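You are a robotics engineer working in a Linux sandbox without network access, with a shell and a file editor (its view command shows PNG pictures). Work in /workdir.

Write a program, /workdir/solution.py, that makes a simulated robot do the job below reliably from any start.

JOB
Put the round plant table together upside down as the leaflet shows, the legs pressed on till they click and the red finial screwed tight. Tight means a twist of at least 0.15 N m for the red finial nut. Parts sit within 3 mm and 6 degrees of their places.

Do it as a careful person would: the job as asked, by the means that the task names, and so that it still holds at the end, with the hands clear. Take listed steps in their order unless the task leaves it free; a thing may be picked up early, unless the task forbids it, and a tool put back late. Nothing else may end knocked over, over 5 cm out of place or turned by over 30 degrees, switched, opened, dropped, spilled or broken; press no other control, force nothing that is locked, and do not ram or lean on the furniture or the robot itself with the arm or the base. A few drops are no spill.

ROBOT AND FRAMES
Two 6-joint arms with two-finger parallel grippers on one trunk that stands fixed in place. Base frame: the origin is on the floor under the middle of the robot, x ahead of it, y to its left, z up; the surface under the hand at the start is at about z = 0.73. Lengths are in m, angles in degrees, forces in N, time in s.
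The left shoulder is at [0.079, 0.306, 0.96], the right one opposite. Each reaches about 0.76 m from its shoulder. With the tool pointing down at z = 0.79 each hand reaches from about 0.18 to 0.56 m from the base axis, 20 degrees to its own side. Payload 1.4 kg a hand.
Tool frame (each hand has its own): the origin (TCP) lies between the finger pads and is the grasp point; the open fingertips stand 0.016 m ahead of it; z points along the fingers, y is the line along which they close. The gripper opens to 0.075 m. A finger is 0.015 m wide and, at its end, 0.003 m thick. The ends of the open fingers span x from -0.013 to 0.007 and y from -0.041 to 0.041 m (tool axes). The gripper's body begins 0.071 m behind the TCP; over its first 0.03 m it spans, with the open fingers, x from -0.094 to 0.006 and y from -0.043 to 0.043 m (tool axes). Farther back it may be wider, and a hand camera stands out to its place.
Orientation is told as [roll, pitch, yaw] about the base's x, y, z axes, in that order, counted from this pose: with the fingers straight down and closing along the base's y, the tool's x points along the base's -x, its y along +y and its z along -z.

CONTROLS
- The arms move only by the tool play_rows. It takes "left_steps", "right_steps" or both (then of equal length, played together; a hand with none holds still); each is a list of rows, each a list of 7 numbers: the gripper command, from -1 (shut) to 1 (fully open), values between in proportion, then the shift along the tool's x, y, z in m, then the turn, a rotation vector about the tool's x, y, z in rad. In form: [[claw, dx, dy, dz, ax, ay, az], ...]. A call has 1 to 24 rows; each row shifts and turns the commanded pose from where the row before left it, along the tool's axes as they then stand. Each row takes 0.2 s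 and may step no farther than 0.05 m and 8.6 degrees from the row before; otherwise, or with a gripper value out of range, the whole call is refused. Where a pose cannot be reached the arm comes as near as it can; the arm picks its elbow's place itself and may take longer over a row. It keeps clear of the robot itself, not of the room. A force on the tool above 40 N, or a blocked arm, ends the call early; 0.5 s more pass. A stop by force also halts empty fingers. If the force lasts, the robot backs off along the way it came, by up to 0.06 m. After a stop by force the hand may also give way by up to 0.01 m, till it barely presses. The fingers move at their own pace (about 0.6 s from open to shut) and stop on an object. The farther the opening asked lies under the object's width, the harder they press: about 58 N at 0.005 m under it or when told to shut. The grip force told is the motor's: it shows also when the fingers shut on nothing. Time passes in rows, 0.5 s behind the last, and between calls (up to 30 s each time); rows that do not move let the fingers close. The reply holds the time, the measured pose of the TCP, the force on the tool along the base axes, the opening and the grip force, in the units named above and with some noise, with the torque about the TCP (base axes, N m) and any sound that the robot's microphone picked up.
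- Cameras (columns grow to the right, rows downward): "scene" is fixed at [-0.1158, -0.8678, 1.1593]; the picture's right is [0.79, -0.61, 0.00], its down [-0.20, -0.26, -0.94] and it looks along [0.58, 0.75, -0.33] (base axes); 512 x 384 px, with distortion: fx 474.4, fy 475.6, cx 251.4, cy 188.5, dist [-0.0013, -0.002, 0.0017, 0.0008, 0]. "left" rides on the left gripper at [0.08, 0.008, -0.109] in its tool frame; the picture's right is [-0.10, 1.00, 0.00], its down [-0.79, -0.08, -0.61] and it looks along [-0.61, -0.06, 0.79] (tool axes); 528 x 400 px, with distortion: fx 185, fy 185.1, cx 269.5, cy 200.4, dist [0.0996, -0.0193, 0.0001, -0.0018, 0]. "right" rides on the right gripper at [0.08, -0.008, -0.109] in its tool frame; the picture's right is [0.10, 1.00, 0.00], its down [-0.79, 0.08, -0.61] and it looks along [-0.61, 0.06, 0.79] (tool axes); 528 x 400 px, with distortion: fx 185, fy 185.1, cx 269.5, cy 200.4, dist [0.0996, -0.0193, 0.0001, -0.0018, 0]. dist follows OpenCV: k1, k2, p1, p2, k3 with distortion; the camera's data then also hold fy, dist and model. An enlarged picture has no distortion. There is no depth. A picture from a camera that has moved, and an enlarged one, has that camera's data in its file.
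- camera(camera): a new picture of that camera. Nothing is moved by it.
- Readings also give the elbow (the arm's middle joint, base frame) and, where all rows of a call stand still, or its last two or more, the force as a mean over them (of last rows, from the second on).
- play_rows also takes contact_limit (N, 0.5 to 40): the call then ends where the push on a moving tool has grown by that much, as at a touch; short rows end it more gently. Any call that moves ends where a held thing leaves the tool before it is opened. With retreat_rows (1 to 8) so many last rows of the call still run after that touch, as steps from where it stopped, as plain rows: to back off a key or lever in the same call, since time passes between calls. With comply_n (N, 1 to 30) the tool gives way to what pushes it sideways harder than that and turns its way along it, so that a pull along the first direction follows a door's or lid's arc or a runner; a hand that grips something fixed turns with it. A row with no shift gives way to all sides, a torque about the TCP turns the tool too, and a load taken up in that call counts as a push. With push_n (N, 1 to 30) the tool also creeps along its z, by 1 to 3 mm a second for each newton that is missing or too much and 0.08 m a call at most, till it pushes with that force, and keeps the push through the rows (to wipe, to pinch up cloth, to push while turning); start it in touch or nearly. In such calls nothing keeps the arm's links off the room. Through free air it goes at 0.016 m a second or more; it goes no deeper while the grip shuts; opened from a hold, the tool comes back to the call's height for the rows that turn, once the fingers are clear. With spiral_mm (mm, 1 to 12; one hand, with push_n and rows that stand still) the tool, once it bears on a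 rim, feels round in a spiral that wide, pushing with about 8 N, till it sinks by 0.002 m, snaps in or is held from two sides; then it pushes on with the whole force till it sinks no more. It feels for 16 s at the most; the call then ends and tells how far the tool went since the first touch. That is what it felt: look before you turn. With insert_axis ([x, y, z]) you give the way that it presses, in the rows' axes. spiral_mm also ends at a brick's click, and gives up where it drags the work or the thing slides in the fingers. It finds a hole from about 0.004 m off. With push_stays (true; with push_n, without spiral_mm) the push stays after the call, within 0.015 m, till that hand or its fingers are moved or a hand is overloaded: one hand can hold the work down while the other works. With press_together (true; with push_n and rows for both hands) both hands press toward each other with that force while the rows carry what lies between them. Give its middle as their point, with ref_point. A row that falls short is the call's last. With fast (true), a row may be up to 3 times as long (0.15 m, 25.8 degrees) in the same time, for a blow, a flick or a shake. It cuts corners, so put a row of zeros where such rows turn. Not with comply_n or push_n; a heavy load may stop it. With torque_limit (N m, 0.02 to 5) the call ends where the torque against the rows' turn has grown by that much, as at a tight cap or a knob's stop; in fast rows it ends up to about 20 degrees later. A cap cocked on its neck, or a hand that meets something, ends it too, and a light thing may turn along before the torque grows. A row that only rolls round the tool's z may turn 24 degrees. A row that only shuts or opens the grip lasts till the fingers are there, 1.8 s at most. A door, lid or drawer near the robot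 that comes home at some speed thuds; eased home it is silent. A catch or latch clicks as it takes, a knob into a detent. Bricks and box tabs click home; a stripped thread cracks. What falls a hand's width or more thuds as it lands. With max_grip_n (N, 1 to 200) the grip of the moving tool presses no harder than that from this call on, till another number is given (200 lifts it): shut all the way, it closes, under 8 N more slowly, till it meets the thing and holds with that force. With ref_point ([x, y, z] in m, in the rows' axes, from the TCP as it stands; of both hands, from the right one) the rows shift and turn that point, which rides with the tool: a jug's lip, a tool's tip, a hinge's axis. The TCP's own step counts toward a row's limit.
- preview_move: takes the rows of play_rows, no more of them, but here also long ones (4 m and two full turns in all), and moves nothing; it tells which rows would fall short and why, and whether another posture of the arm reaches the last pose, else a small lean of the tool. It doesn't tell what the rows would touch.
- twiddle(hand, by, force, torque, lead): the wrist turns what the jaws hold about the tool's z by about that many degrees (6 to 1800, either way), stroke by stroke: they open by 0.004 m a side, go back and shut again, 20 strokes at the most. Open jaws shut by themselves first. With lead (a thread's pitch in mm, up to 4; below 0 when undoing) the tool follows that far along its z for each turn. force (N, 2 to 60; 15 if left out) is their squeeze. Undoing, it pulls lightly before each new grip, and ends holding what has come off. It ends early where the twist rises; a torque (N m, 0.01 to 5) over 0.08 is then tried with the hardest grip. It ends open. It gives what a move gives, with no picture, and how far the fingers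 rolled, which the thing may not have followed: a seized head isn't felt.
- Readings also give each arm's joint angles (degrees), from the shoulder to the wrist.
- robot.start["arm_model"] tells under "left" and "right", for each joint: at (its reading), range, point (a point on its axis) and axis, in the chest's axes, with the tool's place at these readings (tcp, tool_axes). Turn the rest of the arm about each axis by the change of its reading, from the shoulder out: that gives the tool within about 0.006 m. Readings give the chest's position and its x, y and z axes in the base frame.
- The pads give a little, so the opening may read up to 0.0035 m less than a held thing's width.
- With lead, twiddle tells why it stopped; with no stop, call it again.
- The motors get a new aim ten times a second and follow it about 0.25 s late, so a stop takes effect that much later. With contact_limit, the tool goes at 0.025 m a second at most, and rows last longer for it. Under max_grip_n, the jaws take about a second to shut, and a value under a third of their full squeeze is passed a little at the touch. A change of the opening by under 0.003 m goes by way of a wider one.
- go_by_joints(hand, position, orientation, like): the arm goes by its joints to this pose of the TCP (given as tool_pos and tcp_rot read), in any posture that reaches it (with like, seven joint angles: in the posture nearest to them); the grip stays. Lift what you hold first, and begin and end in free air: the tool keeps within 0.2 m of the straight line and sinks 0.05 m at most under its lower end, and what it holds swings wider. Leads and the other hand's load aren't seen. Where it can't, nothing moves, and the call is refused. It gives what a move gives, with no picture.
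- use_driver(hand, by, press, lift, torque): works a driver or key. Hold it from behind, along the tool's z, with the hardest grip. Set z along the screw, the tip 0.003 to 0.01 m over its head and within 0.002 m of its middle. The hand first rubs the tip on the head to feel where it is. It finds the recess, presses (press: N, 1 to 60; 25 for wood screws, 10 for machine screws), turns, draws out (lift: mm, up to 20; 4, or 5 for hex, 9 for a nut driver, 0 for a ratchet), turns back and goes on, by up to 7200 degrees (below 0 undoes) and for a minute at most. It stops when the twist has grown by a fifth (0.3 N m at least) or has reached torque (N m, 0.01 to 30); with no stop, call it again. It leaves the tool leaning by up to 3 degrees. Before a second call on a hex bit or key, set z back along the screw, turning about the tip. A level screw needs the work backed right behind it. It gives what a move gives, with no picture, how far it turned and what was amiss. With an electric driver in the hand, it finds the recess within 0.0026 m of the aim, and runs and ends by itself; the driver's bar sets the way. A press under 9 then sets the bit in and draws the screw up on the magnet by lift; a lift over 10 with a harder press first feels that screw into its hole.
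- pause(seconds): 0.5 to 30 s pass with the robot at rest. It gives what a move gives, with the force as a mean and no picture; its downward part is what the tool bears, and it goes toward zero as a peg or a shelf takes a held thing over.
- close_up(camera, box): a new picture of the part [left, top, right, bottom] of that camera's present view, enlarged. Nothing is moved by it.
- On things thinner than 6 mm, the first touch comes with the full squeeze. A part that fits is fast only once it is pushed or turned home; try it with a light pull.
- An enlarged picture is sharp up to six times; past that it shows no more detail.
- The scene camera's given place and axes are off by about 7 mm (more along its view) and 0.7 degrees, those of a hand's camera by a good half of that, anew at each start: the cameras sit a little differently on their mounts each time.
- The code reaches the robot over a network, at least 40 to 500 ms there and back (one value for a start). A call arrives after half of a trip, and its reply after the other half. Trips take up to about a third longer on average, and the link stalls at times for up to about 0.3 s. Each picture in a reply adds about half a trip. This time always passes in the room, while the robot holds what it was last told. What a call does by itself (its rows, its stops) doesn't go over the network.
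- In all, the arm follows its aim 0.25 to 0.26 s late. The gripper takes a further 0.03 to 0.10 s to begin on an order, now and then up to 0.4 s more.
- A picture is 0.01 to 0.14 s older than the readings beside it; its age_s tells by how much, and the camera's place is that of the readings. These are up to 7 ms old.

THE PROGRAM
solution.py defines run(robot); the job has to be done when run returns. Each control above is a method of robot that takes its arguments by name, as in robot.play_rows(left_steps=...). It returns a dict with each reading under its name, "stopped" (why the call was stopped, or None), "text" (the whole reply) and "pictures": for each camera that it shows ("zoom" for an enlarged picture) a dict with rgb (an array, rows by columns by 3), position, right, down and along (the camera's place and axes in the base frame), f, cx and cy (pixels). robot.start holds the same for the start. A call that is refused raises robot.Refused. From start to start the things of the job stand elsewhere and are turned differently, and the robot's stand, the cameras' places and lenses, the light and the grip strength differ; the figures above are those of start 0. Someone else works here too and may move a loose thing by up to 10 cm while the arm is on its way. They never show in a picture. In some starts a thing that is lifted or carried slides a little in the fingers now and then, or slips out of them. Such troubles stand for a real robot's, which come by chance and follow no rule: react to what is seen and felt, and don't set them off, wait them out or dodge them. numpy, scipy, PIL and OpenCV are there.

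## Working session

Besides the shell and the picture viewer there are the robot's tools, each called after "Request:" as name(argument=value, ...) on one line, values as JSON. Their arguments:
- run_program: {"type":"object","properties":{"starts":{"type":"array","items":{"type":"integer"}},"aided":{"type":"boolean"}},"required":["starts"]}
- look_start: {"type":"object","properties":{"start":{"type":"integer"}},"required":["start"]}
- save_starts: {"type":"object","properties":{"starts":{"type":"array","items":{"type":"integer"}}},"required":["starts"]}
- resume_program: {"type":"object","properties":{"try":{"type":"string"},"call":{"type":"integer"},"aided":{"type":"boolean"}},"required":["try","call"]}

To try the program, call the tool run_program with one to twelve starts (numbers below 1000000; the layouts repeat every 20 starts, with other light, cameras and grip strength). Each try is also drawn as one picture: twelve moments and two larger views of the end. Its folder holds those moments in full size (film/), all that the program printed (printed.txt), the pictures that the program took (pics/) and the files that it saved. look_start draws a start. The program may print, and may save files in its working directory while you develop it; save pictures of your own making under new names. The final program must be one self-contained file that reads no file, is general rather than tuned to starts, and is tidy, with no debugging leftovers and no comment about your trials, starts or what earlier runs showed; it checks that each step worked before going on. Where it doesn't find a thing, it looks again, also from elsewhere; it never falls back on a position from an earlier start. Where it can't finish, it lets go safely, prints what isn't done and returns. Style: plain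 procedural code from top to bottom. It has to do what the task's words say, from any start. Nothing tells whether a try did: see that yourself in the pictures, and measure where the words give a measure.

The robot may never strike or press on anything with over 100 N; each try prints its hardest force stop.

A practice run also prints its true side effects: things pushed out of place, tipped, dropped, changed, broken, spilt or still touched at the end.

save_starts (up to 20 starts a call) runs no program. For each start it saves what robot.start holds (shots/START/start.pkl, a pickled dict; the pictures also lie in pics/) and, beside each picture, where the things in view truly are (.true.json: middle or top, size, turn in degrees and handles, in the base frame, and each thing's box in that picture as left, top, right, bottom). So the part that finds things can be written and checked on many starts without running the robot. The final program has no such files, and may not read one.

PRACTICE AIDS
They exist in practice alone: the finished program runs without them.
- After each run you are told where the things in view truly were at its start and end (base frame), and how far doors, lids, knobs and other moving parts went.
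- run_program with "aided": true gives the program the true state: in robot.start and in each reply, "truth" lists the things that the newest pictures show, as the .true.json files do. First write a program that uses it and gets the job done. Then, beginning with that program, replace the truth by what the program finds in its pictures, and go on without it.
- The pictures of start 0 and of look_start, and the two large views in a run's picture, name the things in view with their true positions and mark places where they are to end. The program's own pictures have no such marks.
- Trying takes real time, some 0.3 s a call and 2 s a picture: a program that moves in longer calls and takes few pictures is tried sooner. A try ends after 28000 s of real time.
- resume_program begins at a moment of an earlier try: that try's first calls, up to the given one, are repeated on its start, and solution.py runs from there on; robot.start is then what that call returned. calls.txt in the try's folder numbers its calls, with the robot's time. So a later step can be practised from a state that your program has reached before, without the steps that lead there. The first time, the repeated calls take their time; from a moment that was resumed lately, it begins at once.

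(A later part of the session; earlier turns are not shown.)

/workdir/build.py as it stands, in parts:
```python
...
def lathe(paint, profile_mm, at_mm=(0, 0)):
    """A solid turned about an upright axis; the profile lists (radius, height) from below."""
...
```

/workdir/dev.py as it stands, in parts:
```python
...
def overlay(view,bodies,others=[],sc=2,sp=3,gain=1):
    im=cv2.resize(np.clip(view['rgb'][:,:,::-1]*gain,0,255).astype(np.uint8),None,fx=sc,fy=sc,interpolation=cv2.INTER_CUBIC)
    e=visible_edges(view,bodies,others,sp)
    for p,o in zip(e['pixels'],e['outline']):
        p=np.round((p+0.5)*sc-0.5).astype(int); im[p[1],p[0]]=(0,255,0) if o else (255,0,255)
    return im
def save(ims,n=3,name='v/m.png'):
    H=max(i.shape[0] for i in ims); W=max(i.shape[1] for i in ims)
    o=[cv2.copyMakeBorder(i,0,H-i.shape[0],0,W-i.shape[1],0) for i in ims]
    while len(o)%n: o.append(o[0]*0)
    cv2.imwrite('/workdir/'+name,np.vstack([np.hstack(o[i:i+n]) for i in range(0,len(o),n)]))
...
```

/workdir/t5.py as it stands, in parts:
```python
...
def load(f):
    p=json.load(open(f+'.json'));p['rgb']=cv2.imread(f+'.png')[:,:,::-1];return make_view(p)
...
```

Request:
run_program(starts=[6,18,10,11], aided=true)

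```text
start 6: the program ran to its end; ended at 374 s after 267 calls; force stops 0; side effects: none; picture: runs/012_start6/film.png
truly, at the start (base frame, m): walnut apron rail middle [0.477, -0.279, 0.754], turned 99.0 degrees; walnut bun foot middle [0.577, 0.082, 0.74], turned -112.0 degrees; walnut apron rail middle [0.582, -0.457, 0.751], turned 12.0 degrees; walnut bun foot middle [0.543, 0.256, 0.749], turned 15.0 degrees; walnut apron rail middle [0.58, -0.241, 0.745], turned 103.0 degrees; walnut bun foot middle [0.404, 0.18, 0.749], turned 0.0 degrees; walnut apron rail middle [0.482, -0.387, 0.754], turned 5.0 degrees; walnut bun foot middle [0.203, 0.071, 0.74], turned -143.0 degrees; stretcher with the stud middle [0.37, -0.355, 0.756], turned -90.0 degrees; stretcher with the middle hole middle [0.305, -0.355, 0.753], turned -90.0 degrees; turned table leg middle [0.49, 0.265, 0.817], turned -90.0 degrees; turned table leg middle [0.49, 0.203, 0.817], turned -90.0 degrees; turned table leg middle [0.49, 0.141, 0.817], turned -90.0 degrees; turned table leg middle [0.49, 0.079, 0.817], turned -90.0 degrees; red finial nut middle [0.29, 0.283, 0.748], turned -97.0 degrees; round plant table top middle [0.405, -0.09, 0.755], turned -90.0 degrees
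truly, at the end (base frame, m): walnut apron rail middle [0.464, -0.092, 0.77], turned 90.0 degrees; walnut bun foot middle [0.577, 0.082, 0.74], turned -112.0 degrees; walnut apron rail middle [0.344, -0.093, 0.77], turned 91.0 degrees; walnut bun foot middle [0.543, 0.256, 0.749], turned 15.0 degrees; walnut apron rail middle [0.404, -0.152, 0.77], turned 0.0 degrees; walnut bun foot middle [0.404, 0.18, 0.749], turned 0.0 degrees; walnut apron rail middle [0.403, -0.026, 0.77], turned 12.0 degrees; walnut bun foot middle [0.203, 0.071, 0.74], turned -143.0 degrees; stretcher with the stud middle [0.37, -0.355, 0.756], turned -90.0 degrees; stretcher with the middle hole middle [0.305, -0.355, 0.753], turned -90.0 degrees; turned table leg middle [0.464, -0.152, 0.833], turned -90.0 degrees; turned table leg middle [0.344, -0.153, 0.833], turned -90.0 degrees; turned table leg middle [0.463, -0.032, 0.833], turned 179.0 degrees; turned table leg middle [0.343, -0.031, 0.862], turned 93.0 degrees; red finial nut middle [0.29, 0.283, 0.748], turned -97.0 degrees; round plant table top middle [0.404, -0.092, 0.755], turned -90.0 degrees
missing [] [23.8, 12]
 "solution.py", line 1763, in dev_run
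    job(rec)
    ~~~^^^^^
  File "solution.py", line 1787, in job
    install(world, part)
    ~~~~~~~^^^^^^^^^^^^^
  File "solution.py", line 1720, in install
    mount(world, arm, step)
    ~~~~~^^^^^^^^^^^^^^^^^^
  File "solution.py", line 1662, in mount
    let_go(world, arm, step['opening'])
    ~~~~~~^^^^^^^^^^^^^^^^^^^^^^^^^^^^^
  File "solution.py", line 1598, in let_go
    glide(world, arm, hand_pose(arm) @ pose(-STAND_OFF * Z))
    ~~~~~^^^^^^^^^^^^^^^^^^^^^^^^^^^^^^^^^^^^^^^^^^^^^^^^^^^
  File "solution.py", line 804, in glide
    follow(world, arm, [reach(arm, nudged(start, share * twist)) for share in shares], opening, pace)
                        ~~~~~^^^^^^^^^^^^^^^^^^^^^^^^^^^^^^^^^^^
  File "solution.py", line 795, in reach
    raise Setback('out of the %s arm\'s reach' % arm['name'])
<run_path>.Setback: out of the left arm's reach

calls 267 pics 58 real 724 cpu 21

start 18: the program ran to its end; ended at 202 s after 157 calls; force stops 0; side effects: none; picture: runs/012_start18/film.png
truly, at the start (base frame, m): walnut apron rail middle [0.574, -0.234, 0.75], turned 121.0 degrees; walnut bun foot middle [0.315, 0.303, 0.749], turned -40.0 degrees; walnut apron rail middle [0.42, -0.463, 0.754], turned 90.0 degrees; walnut bun foot middle [0.58, 0.099, 0.74], turned -23.0 degrees; walnut apron rail middle [0.431, -0.346, 0.754], turned 110.0 degrees; walnut bun foot middle [0.332, 0.232, 0.749], turned -105.0 degrees; walnut apron rail middle [0.487, -0.364, 0.754], turned 83.0 degrees; walnut bun foot middle [0.582, -0.069, 0.74], turned 32.0 degrees; stretcher with the stud middle [0.548, -0.436, 0.748], turned -77.0 degrees; stretcher with the middle hole middle [0.305, -0.355, 0.753], turned -90.0 degrees; turned table leg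 middle [0.49, 0.265, 0.817], turned -90.0 degrees; turned table leg middle [0.49, 0.203, 0.817], turned -90.0 degrees; turned table leg middle [0.49, 0.141, 0.817], turned -90.0 degrees; turned table leg middle [0.49, 0.079, 0.817], turned -90.0 degrees; red finial nut middle [0.443, 0.089, 0.748], turned -161.0 degrees; round plant table top middle [0.405, -0.09, 0.755], turned -90.0 degrees
truly, at the end (base frame, m): walnut apron rail middle [0.343, -0.09, 0.77], turned 90.0 degrees; walnut bun foot middle [0.315, 0.303, 0.749], turned -40.0 degrees; walnut apron rail middle [0.404, -0.032, 0.77], turned 179.0 degrees; walnut bun foot middle [0.58, 0.099, 0.74], turned -23.0 degrees; walnut apron rail middle [0.463, -0.092, 0.77], turned -91.0 degrees; walnut bun foot middle [0.332, 0.232, 0.749], turned -105.0 degrees; walnut apron rail middle [0.402, -0.151, 0.77], turned 0.0 degrees; walnut bun foot middle [0.582, -0.069, 0.74], turned 32.0 degrees; stretcher with the stud middle [0.548, -0.436, 0.748], turned -77.0 degrees; stretcher with the middle hole middle [0.305, -0.355, 0.753], turned -90.0 degrees; turned table leg middle [0.463, -0.152, 0.833], turned -92.0 degrees; turned table leg middle [0.343, -0.151, 0.833], turned -75.0 degrees; turned table leg middle [0.49, 0.141, 0.817], turned -90.0 degrees; turned table leg middle [0.49, 0.079, 0.817], turned -90.0 degrees; red finial nut middle [0.443, 0.089, 0.748], turned -161.0 degrees; yellow cloth middle [0.56, 0.429, 0.746], its own corners [[0.547, 0.525, 0.731], [0.475, 0.428, 0.731], [0.547, 0.339, 0.738], [0.656, 0.505, 0.732]], 30% lying open
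missing [] [2.6, 4]
Traceback (most recent call last):
  File "solution.py", line 1763, in dev_run
    job(rec)
    ~~~^^^^^
  File "solution.py", line 1787, in job
    install(world, part)
    ~~~~~~~^^^^^^^^^^^^^
  File "solution.py", line 1716, in install
    take(world, part, step)
    ~~~~^^^^^^^^^^^^^^^^^^^
  File "solution.py", line 1567, in take
    examine(world, arm, part)
    ~~~~~~~^^^^^^^^^^^^^^^^^^
  File "solution.py", line 1521, in examine
    raise Setback('the %s is not where it was' % part['kind'])
<run_path>.Setback: the leg is not where it was

calls 157 pics 40 real 400 cpu 15

start 10: the program ran to its end; ended at 320 s after 218 calls; force stops 0; side effects: none; picture: runs/012_start10/film.png
truly, at the start (base frame, m): walnut apron rail middle [0.424, -0.305, 0.754], turned -80.0 degrees; walnut bun foot middle [0.297, 0.187, 0.749], turned 85.0 degrees; walnut apron rail middle [0.567, -0.505, 0.751], turned -28.0 degrees; walnut bun foot middle [0.578, 0.242, 0.74], turned -5.0 degrees; walnut apron rail middle [0.227, -0.332, 0.75], turned -38.0 degrees; walnut bun foot middle [0.579, 0.111, 0.74], turned -61.0 degrees; walnut apron rail middle [0.603, -0.375, 0.745], turned 84.0 degrees; walnut bun foot middle [0.353, 0.283, 0.749], turned -129.0 degrees; stretcher with the stud middle [0.37, -0.355, 0.756], turned -90.0 degrees; stretcher with the middle hole middle [0.305, -0.355, 0.753], turned -90.0 degrees; turned table leg middle [0.49, 0.265, 0.817], turned -90.0 degrees; turned table leg middle [0.49, 0.203, 0.817], turned -90.0 degrees; turned table leg middle [0.49, 0.141, 0.817], turned -90.0 degrees; turned table leg middle [0.49, 0.079, 0.817], turned -90.0 degrees; red finial nut middle [0.226, 0.0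, 0.739], turned -175.0 degrees; round plant table top middle [0.405, -0.09, 0.755], turned -90.0 degrees
truly, at the end (base frame, m): walnut apron rail middle [0.403, -0.032, 0.77], turned -180.0 degrees; walnut bun foot middle [0.297, 0.187, 0.749], turned 85.0 degrees; walnut apron rail middle [0.404, -0.152, 0.77], turned 0.0 degrees; walnut bun foot middle [0.578, 0.242, 0.74], turned -5.0 degrees; walnut apron rail middle [0.464, -0.092, 0.77], turned 90.0 degrees; walnut bun foot middle [0.579, 0.111, 0.74], turned -61.0 degrees; walnut apron rail middle [0.344, -0.091, 0.77], turned 91.0 degrees; walnut bun foot middle [0.353, 0.283, 0.749], turned -129.0 degrees; stretcher with the stud middle [0.37, -0.355, 0.756], turned -90.0 degrees; stretcher with the middle hole middle [0.305, -0.355, 0.753], turned -90.0 degrees; turned table leg middle [0.463, -0.152, 0.833], turned 165.0 degrees; turned table leg middle [0.343, -0.152, 0.833], turned 89.0 degrees; turned table leg middle [0.464, -0.032, 0.833], turned 150.0 degrees; turned table leg middle [0.49, 0.079, 0.817], turned -90.0 degrees; red finial nut middle [0.226, 0.0, 0.739], turned -175.0 degrees; round plant table top middle [0.404, -0.092, 0.755], turned -90.0 degrees
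missing [] [14.7, 8]
Traceback (most recent call last):
  File "solution.py", line 1763, in dev_run
    job(rec)
    ~~~^^^^^
  File "solution.py", line 1787, in job
    install(world, part)
    ~~~~~~~^^^^^^^^^^^^^
  File "solution.py", line 1716, in install
    take(world, part, step)
    ~~~~^^^^^^^^^^^^^^^^^^^
  File "solution.py", line 1567, in take
    examine(world, arm, part)
    ~~~~~~~^^^^^^^^^^^^^^^^^^
  File "solution.py", line 1521, in examine
    raise Setback('the %s is not where it was' % part['kind'])
<run_path>.Setback: the leg is not where it was

calls 218 pics 49 real 587 cpu 17

start 11: the program ran to its end; ended at 192 s after 111 calls; force stops 0; side effects: none; picture: runs/012_start11/film.png
truly, at the start (base frame, m): walnut apron rail middle [0.211, -0.339, 0.745], turned -98.0 degrees; walnut bun foot middle [0.394, 0.224, 0.749], turned -53.0 degrees; walnut apron rail middle [0.485, -0.448, 0.754], turned 87.0 degrees; walnut bun foot middle [0.475, 0.336, 0.74], turned 177.0 degrees; walnut apron rail middle [0.552, -0.328, 0.754], turned 175.0 degrees; walnut bun foot middle [0.58, 0.007, 0.74], turned -62.0 degrees; walnut apron rail middle [0.573, -0.466, 0.751], turned 175.0 degrees; walnut bun foot middle [0.276, 0.247, 0.749], turned -47.0 degrees; stretcher with the stud middle [0.37, -0.355, 0.756], turned -90.0 degrees; stretcher with the middle hole middle [0.305, -0.355, 0.753], turned -90.0 degrees; turned table leg middle [0.49, 0.265, 0.817], turned -90.0 degrees; turned table leg middle [0.49, 0.203, 0.817], turned -90.0 degrees; turned table leg middle [0.49, 0.141, 0.817], turned -90.0 degrees; turned table leg middle [0.49, 0.079, 0.817], turned -90.0 degrees; red finial nut middle [0.584, -0.04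, 0.739], turned 179.0 degrees; round plant table top middle [0.405, -0.09, 0.755], turned -90.0 degrees
truly, at the end (base frame, m): walnut apron rail middle [0.465, -0.09, 0.77], turned -90.0 degrees; walnut bun foot middle [0.394, 0.224, 0.749], turned -53.0 degrees; walnut apron rail middle [0.405, -0.03, 0.77], turned 180.0 degrees; walnut bun foot middle [0.475, 0.336, 0.74], turned 177.0 degrees; walnut apron rail middle [0.405, -0.15, 0.77], turned -180.0 degrees; walnut bun foot middle [0.58, 0.007, 0.74], turned -62.0 degrees; walnut apron rail middle [0.573, -0.466, 0.751], turned 175.0 degrees; stretcher with the stud middle [0.37, -0.355, 0.756], turned -90.0 degrees; stretcher with the middle hole middle [0.305, -0.355, 0.753], turned -90.0 degrees; turned table leg middle [0.49, 0.265, 0.817], turned -90.0 degrees; turned table leg middle [0.49, 0.203, 0.817], turned -90.0 degrees; turned table leg middle [0.49, 0.141, 0.817], turned -90.0 degrees; turned table leg middle [0.49, 0.079, 0.817], turned -90.0 degrees; red finial nut middle [0.584, -0.04, 0.739], turned 179.0 degrees; plant table leaflet middle [0.721, -0.164, 0.863], turned -92.0 degrees; plant table parts board middle [0.405, -0.09, 0.74], turned -90.0 degrees
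missing ['leg'] [75.5, 34]
Traceback (most recent call last):
  File "solution.py", line 1763, in dev_run
    job(rec)
    ~~~^^^^^
  File "solution.py", line 1787, in job
    install(world, part)
    ~~~~~~~^^^^^^^^^^^^^
  File "solution.py", line 1716, in install
    take(world, part, step)
    ~~~~^^^^^^^^^^^^^^^^^^^
  File "solution.py", line 1567, in take
    examine(world, arm, part)
    ~~~~~~~^^^^^^^^^^^^^^^^^^
  File "solution.py", line 1521, in examine
    raise Setback('the %s is not where it was' % part['kind'])
<run_path>.Setback: the rail is not where it was

calls 111 pics 36 real 292 cpu 17
```

```bash
cd /workdir && cat >> dev.py <<'EOF'
def kept(folder):
    K=pickle.load(open(folder+'/kept.pkl','rb'))
    for k in K: k['view']['rgb']=np.float32(cv2.imdecode(k['view']['rgb'],1))
    return K
def show_kept(k,sc=1,gain=1.3):
    v=k['view'];B=[k['best']] if 'best' in k else []
    if k['tag']!='examine': B+=[b for b in k['scenery'] if b.get('kind')=='top' or 'place' in b]
    im=overlay(v,B,v['hands'],sc=sc,sp=5,gain=gain);cv2.putText(im,'%s %d'%(k['tag'],k['call']),(5,15),0,0.5,(255,255,255));return im
def folder(a):
    r,s=a.split(':')[:2];return '/workdir/runs/%03d_start%s'%(int(r),s)
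EOF
cat > kv.py <<'EOF'
from dev import *
ims=[]
for a in sys.argv[1:]:
    K=kept(folder(a))
    for c in map(int,a.split(':')[2].split(',')): ims.append(show_kept(K[c] if c<0 else min(K,key=lambda k:abs(k['call']-c))))
save(ims,min(3,len(ims)))
EOF
cat > n.sh <<'EOF'
#!/bin/bash
# n.sh run start from to [pattern]
awk -v a=$3 -v b=$4 '$1>=a && $1<=b' /workdir/runs/$(printf %03d $1)_start$2/notes.txt | grep -E "${5:-.}" | sed -E 's/ \[\[.*\]\]$//; s/^([0-9]+) [0-9]+s/\1/' | cut -c1-${W:-220}
EOF
chmod +x n.sh; for s in 18 10 11; do tail -3 runs/012_start$s/notes.txt | cut -c1-220; done; ./n.sh 12 6 85 267 "===|sink|final|TEXT"; python3 kv.py 12:18:-1 12:10:-1 12:11:-1 12:6:-1,-2,-6
```

```text
156 201s locate left [-0.2 0.1 -0.7|0.00 0.04 0.17] 0.886 269 0.373
157 201s examine leg <492.6 142.6 739.5 yaw 0.0 tilt 0.2> -> <492.0 142.7 739.3 yaw 0.1 tilt 0.2> False 0.895 133 -0.424 0 1 0 [0.798 0.0902]
157 201s forget leg <492.6 142.6 739.5 yaw 0.0 tilt 0.2>
217 320s locate left [0.2 0.0 -0.5|0.13 -0.01 0.01] 0.909 140 0.47
218 320s examine leg <489.1 82.6 739.4 yaw -0.0 tilt 0.2> -> <488.0 83.5 739.5 yaw -0.0 tilt 0.1> False 0.835 122 -0.349 0 1 0 [0.762 -0.0662]
218 320s forget leg <489.1 82.6 739.4 yaw -0.0 tilt 0.2>
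110 191s locate right [0.8 -0.8 0.8|0.01 -0.25 -0.04] 0.784 71.3 0.296
111 191s examine rail <575.9 -464.7 729.3 yaw 174.6 tilt 8.5> -> <563.8 -461.6 730.6 yaw -173.8 tilt 15.9> False 0.161 26.3 -0.203 0.281 1 0 [-0.15 -0.389]
111 191s forget rail <575.9 -464.7 729.3 yaw 174.6 tilt 8.5>
87 ===== rail <574.5 -457.5 735.0 yaw 12.4 tilt 8.4>
106 sink 4 (-0.0 -0.0 -1.0) [(-0.1 0.3 4.0) (0.3 0.3 4.2)] (0.9 0.2 1.5)
107 sink 0 (-0.0 -0.0 -6.0) [(-0.1 -0.8 -0.9) (-0.1 -0.8 -1.0)] (1.4 0.3 7.8)
109 final rail 0 [(-0.1 0.4 -0.1) (0.0 0.4 -0.2)]
112 ===== leg <490.0 265.9 739.3 yaw -0.1 tilt 0.7>
135 sink 10 (-0.0 -0.0 -1.0) [(-1.0 0.7 6.7)] (-0.5 0.8 -0.1)
136 TEXT play_rows None [heard: snap]
136 sink 0 (-0.0 -0.0 -6.0) [(-1.2 1.6 -1.6)] (2.1 -1.2 9.9)
138 final leg 0 [(0.1 0.7 0.5)]
141 ===== leg <489.6 201.6 739.8 yaw -0.0 tilt 0.2>
159 sink 10 (-0.0 -0.0 -1.0) [(0.2 0.7 6.2)] (-4.1 4.8 -2.0)
160 TEXT play_rows None [heard: snap]
160 sink 0 (-0.0 -0.0 -6.0) [(-0.1 0.4 -1.3)] (5.4 -7.4 8.1)
162 final leg 0 [(0.0 -0.0 -0.4)]
165 ===== leg <489.5 140.0 739.6 yaw 0.0 tilt 0.2>
184 sink 10 (-0.0 -0.0 -1.0) [(-0.4 0.8 10.4)] (2.8 -0.8 -0.3)
185 TEXT play_rows None [heard: snap]
185 sink 0 (-0.0 -0.0 -6.0) [(-0.5 0.9 -1.0)] (3.5 -2.6 4.8)
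187 final leg 0 [(-0.0 0.2 -0.1)]
190 ===== leg <489.3 78.0 739.6 yaw 0.0 tilt 0.5>
213 sink 10 (-0.0 -0.0 -1.0) [(0.8 -1.4 26.4)] (0.3 1.4 12.1)
215 sink 12 (0.0 0.0 -1.0) [(-13.6 -17.1 25.4)] (-0.9 0.3 8.7)
224 sink 10 (-0.0 -0.0 -1.0) [(-2.0 -4.9 26.7)] (0.6 0.6 11.3)
226 sink 12 (0.0 0.0 -1.0) [(-12.0 -13.0 26.6)] (0.6 -0.1 9.8)
235 sink 10 (-0.0 -0.0 -1.0) [(-2.9 -4.6 26.4)] (1.1 0.6 10.1)
237 sink 12 (0.0 0.0 -1.0) [(-7.7 -10.2 27.5)] (2.7 1.2 9.2)
246 sink 10 (-0.0 -0.0 -1.0) [(-2.5 -5.5 26.5)] (2.9 0.3 9.5)
248 sink 12 (0.0 0.0 -1.0) [(-6.8 -10.9 27.2)] (1.1 -0.1 9.0)
257 sink 10 (-0.0 -0.0 -1.0) [(-1.3 -6.8 27.6)] (2.7 0.6 10.7)
259 sink 12 (0.0 0.0 -1.0) [(-9.0 -13.4 27.8)] (-2.5 1.8 7.6)
260 sink 0 (-0.0 -0.0 -6.0) [(-8.8 -13.4 26.6)] (0.1 1.0 16.4)
261 sink 0 (0.0 0.0 -8.0) [(-10.3 -14.5 25.6)] (-1.2 2.1 17.1)
262 sink 0 (0.0 0.0 -10.0) [(-10.2 -14.9 25.4)] (-0.8 2.9 19.1)
263 sink 0 (0.0 0.0 -12.0) [(-10.4 -15.0 25.1)] (1.1 1.5 21.2)
265 final leg 4 [(-2.5 -6.8 30.2)]
```

View /workdir/v/m.png

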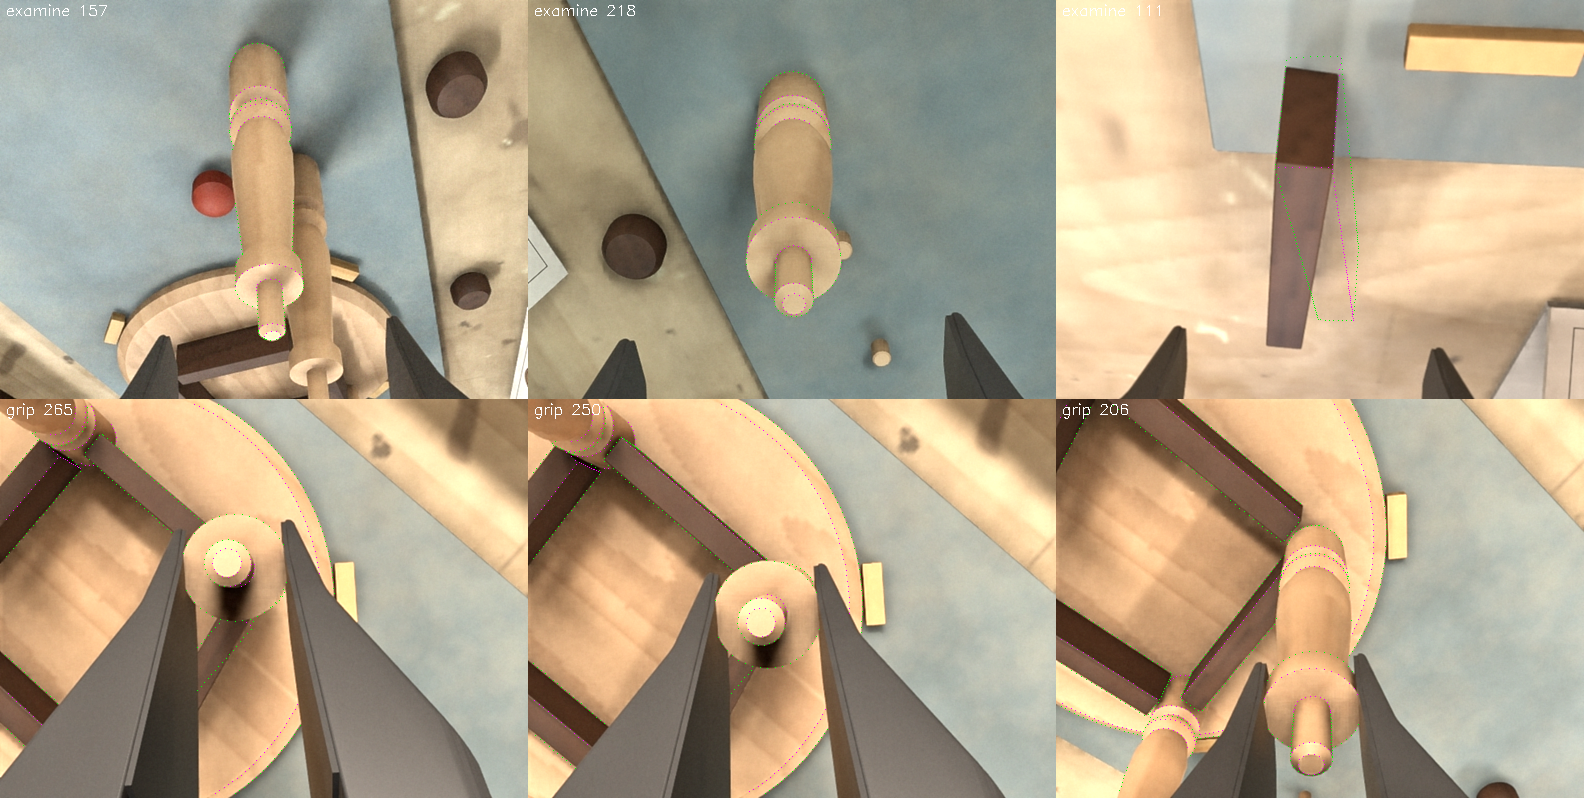

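```bash
cd /workdir && ./n.sh 12 6 0 86 "===|sink|final|TEXT|top"; ./n.sh 12 6 200 216; ./n.sh 12 11 0 34 "find leg|search" | tail -12; ls runs/012_start6/film
```

```text
12 ===== rail <472.6 -280.0 738.2 yaw 97.2 tilt 1.2>
25 top [-0.1 0.0 0.0|0.00 0.00 -0.05] [-0.1 0.0 9.0|0.00 0.00 -0.05] 0.869 169
27 top [0.1 0.0 0.0|0.00 -0.00 0.06] [0.0 0.0 9.0|0.00 -0.00 0.01] 0.891 141
31 sink 4 (-0.0 -0.0 -1.0) [(2.5 1.6 8.4) (2.5 1.6 8.7)] (0.2 0.4 5.1)
32 sink 6 (0.0 0.0 -1.0) [(-2.9 -0.4 -0.1) (-2.5 -0.4 -0.1)] (-3.4 -1.8 -0.4)
33 sink 0 (-0.0 -0.0 -6.0) [(-2.4 -0.3 -1.6) (-2.2 -0.3 -1.4)] (-2.2 -1.9 3.1)
35 top [-1.3 0.3 -0.0|-0.01 0.00 -0.17] [-1.3 0.3 9.0|-0.01 0.00 -0.16] 0.869 142
35 final rail 0 [(0.6 1.0 -1.8) (0.9 1.0 -1.3)]
38 ===== rail <476.5 -387.9 738.3 yaw 5.4 tilt 1.1>
51 top [0.1 -0.0 -0.0|-0.00 -0.00 -0.12] [-1.2 0.3 9.0|-0.00 -0.00 -0.28] 0.861 179
53 top [0.0 0.0 0.0|-0.00 -0.00 0.06] [-1.2 0.3 9.0|-0.00 -0.00 -0.22] 0.896 139
55 sink 4 (-0.0 -0.0 -1.0) [(-0.5 -0.6 1.8) (-0.5 -0.6 1.7)] (0.6 0.9 1.1)
56 sink 0 (-0.0 -0.0 -6.0) [(-0.4 -0.6 -1.7) (-0.4 -0.7 -1.8)] (-0.2 0.5 8.3)
58 top [-0.0 0.0 -0.0|0.00 0.00 -0.01] [-1.2 0.3 9.0|0.00 0.00 -0.23] 0.907 134
58 final rail 0 [(-0.1 -0.5 -0.4) (-0.1 -0.6 -0.5)]
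61 ===== rail <576.5 -242.2 730.2 yaw 102.2 tilt 2.2>
73 top [-0.1 -0.1 -0.0|0.00 -0.00 0.01] [-1.3 0.2 9.0|0.00 -0.00 -0.23] 0.879 192
75 top [-0.0 0.0 -0.0|0.00 0.00 -0.01] [-1.3 0.2 9.0|0.00 0.00 -0.24] 0.882 179
80 sink 4 (-0.0 -0.0 -1.0) [(-2.3 -0.6 8.5) (-2.3 -0.6 8.2)] (-1.0 1.2 6.0)
81 sink 6 (0.0 0.0 -1.0) [(2.1 -0.7 5.9) (2.1 -0.6 6.0)] (0.1 0.3 1.1)
82 sink 0 (-0.0 -0.0 -6.0) [(0.1 -0.8 -2.0) (0.1 -1.0 -1.9)] (-0.9 -1.0 6.8)
84 top [0.0 0.0 0.0|-0.00 -0.00 0.10] [-1.3 0.2 9.0|-0.00 -0.00 -0.14] 0.903 162
84 final rail 0 [(0.4 0.2 -1.4) (0.4 -0.2 -0.8)]
201 grip [0.2 -0.0 -0.1|0.17 1.24 0.02] [0.802] 109 22.6
201 plan leg 1.01 1
204 locate left [-0.5 -0.5 -0.0|0.04 -0.02 -0.04] 0.86 404 0.435
204 top [0.1 -0.0 0.0|0.00 -0.00 -0.09] [-1.4 -0.3 9.0|0.00 -0.00 -0.07] 0.835 237
206 locate left [-0.4 0.1 0.1|-0.04 0.08 -0.02] 0.848 346 0.209
206 top [0.1 -0.1 -0.0|0.00 -0.00 0.14] [-1.4 -0.4 9.0|0.00 -0.00 0.07] 0.857 288
206 grip [-0.4 -0.0 0.5|-0.02 0.10 -0.00] [0.828] 113 22.6
206   home 0 (1.9 0.5 10.0) 4.69
207   home 1 (1.5 0.2 9.5) 4.25
208   home 2 (1.8 -0.1 9.4) 4.39
209   home 3 (1.4 -0.0 9.1) 4.07
210   home 4 (1.8 -0.5 9.2) 4.35
211   home 5 (1.8 -0.6 9.2) 4.38
212   home 6 (1.8 -0.7 9.2) 4.39
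213 sink 10 (-0.0 -0.0 -1.0) [(0.8 -1.4 26.4)] (0.3 1.4 12.1)
215 sink 12 (0.0 0.0 -1.0) [(-13.6 -17.1 25.4)] (-0.9 0.3 8.7)
8 search [leg] left 9.83
10 search [leg] left 5.14
13 search [leg] right 6.51
15 search [leg] right 4.58
17 search [leg] left 3.95
20 search [leg] right 3.38
22 search [leg] right 2.89
24 search [leg] left 3.83
26 search [leg] right 2.61
28 search [leg] left 2.24
30 search [leg] right 2.21
32 search [leg] right 2.9
00_0s.png
01_32s.png
02_50s.png
03_74s.png
04_91s.png
05_121s.png
06_146s.png
07_183s.png
08_215s.png
09_269s.png
10_315s.png
11_374s.png
```

```bash
cd /workdir && python3 - <<'EOF'
import cv2
im=cv2.imread('runs/012_start6/film.png');print(im.shape)
cv2.imwrite('v/m.png',im[int(im.shape[0]*0.55):])
EOF
python3 - <<'EOF'
import pickle
st,log=pickle.load(open('/workdir/runs/012_start6/log.pkl','rb'))
last=None
for i,(n,k,r,t) in enumerate(log,1):
    if 'truth' in r and i>55:
        T=r['truth']; T=T['things'] if isinstance(T,dict) else T
        x=[(t['centre'],t['yaw'],t.get('tilt')) for t in T if 'rail' in t['name'] and abs(t['centre'][1]+0.03)<0.02]
        if x and x!=last: print(i,n,x); last=x
EOF
```

```text
(1000, 1280, 3)
56 play_rows [([0.403, -0.031, 0.77], 0.0, 0)]
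81 play_rows [([0.404, -0.031, 0.77], 0.0, 0)]
107 play_rows [([0.403, -0.032, 0.77], 0.0, 0)]
136 play_rows [([0.404, -0.032, 0.77], 0.0, 0)]
180 play_rows [([0.403, -0.032, 0.77], 0.0, 0)]
205 play_rows [([0.403, -0.032, 0.77], 0.0, 1)]
208 play_rows [([0.403, -0.032, 0.77], 1.0, 1)]
213 play_rows [([0.403, -0.032, 0.771], 1.0, 1)]
214 play_rows [([0.403, -0.032, 0.771], 1.0, 3)]
215 play_rows [([0.404, -0.032, 0.77], 1.0, 1)]
216 play_rows [([0.404, -0.031, 0.77], 0.0, 1)]
218 play_rows [([0.404, -0.032, 0.77], 1.0, 1)]
219 play_rows [([0.404, -0.032, 0.771], 1.0, 1)]
220 play_rows [([0.404, -0.032, 0.77], 1.0, 1)]
222 play_rows [([0.404, -0.032, 0.771], 1.0, 1)]
223 play_rows [([0.404, -0.032, 0.77], 1.0, 1)]
224 play_rows [([0.404, -0.032, 0.771], 1.0, 1)]
225 play_rows [([0.402, -0.032, 0.776], 2.0, 9)]
226 play_rows [([0.402, -0.031, 0.776], 2.0, 9)]
227 play_rows [([0.402, -0.031, 0.776], 2.0, 8)]
230 play_rows [([0.402, -0.031, 0.776], 3.0, 8)]
231 play_rows [([0.402, -0.031, 0.776], 4.0, 9)]
232 play_rows [([0.402, -0.03, 0.776], 4.0, 9)]
233 play_rows [([0.401, -0.03, 0.777], 5.0, 9)]
234 play_rows [([0.401, -0.03, 0.777], 6.0, 10)]
235 play_rows [([0.401, -0.029, 0.778], 6.0, 11)]
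236 play_rows [([0.403, -0.026, 0.77], 12.0, 0)]
```

View /workdir/v/m.png

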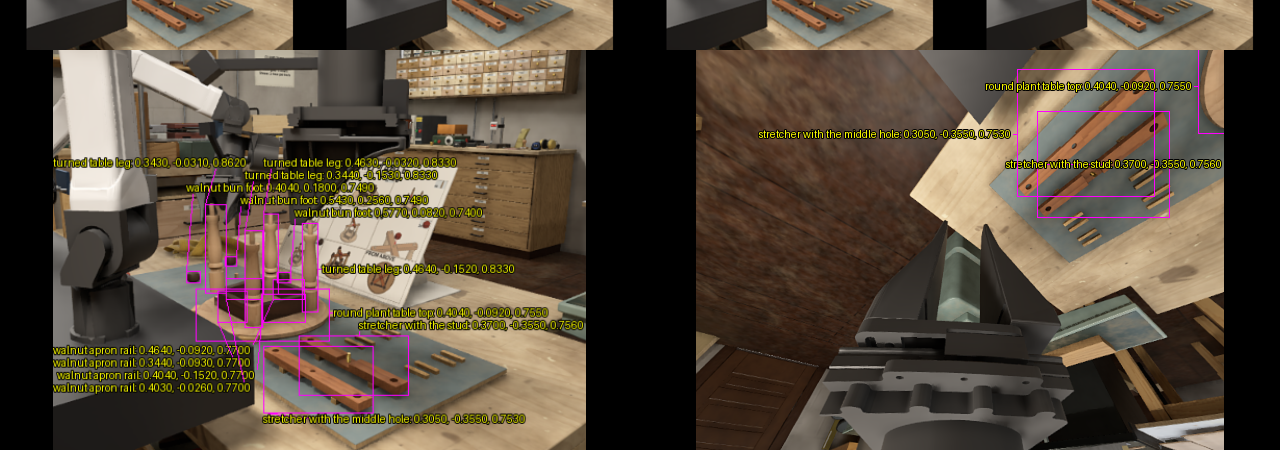

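```bash
cd /workdir && cat > t18.py <<'EOF'
from dev import *
k=kept(folder('12:10'))[-1];B=k['scenery'][0];ims=[]
for r,h in ((4.5,10),(4.5,12),(4.5,14)):
    peg=dict(solids=[lathe('dowel',[(r,9),(r,9+h)],(85,y)) for y in (169,231,293,355)],T=B['T'])
    ims.append(overlay(k['view'],[peg],[k['best']],sc=5,sp=2)[1100:1900,1450:1950])
save(ims)
EOF
python3 t18.py
```

```text
(no output)
```

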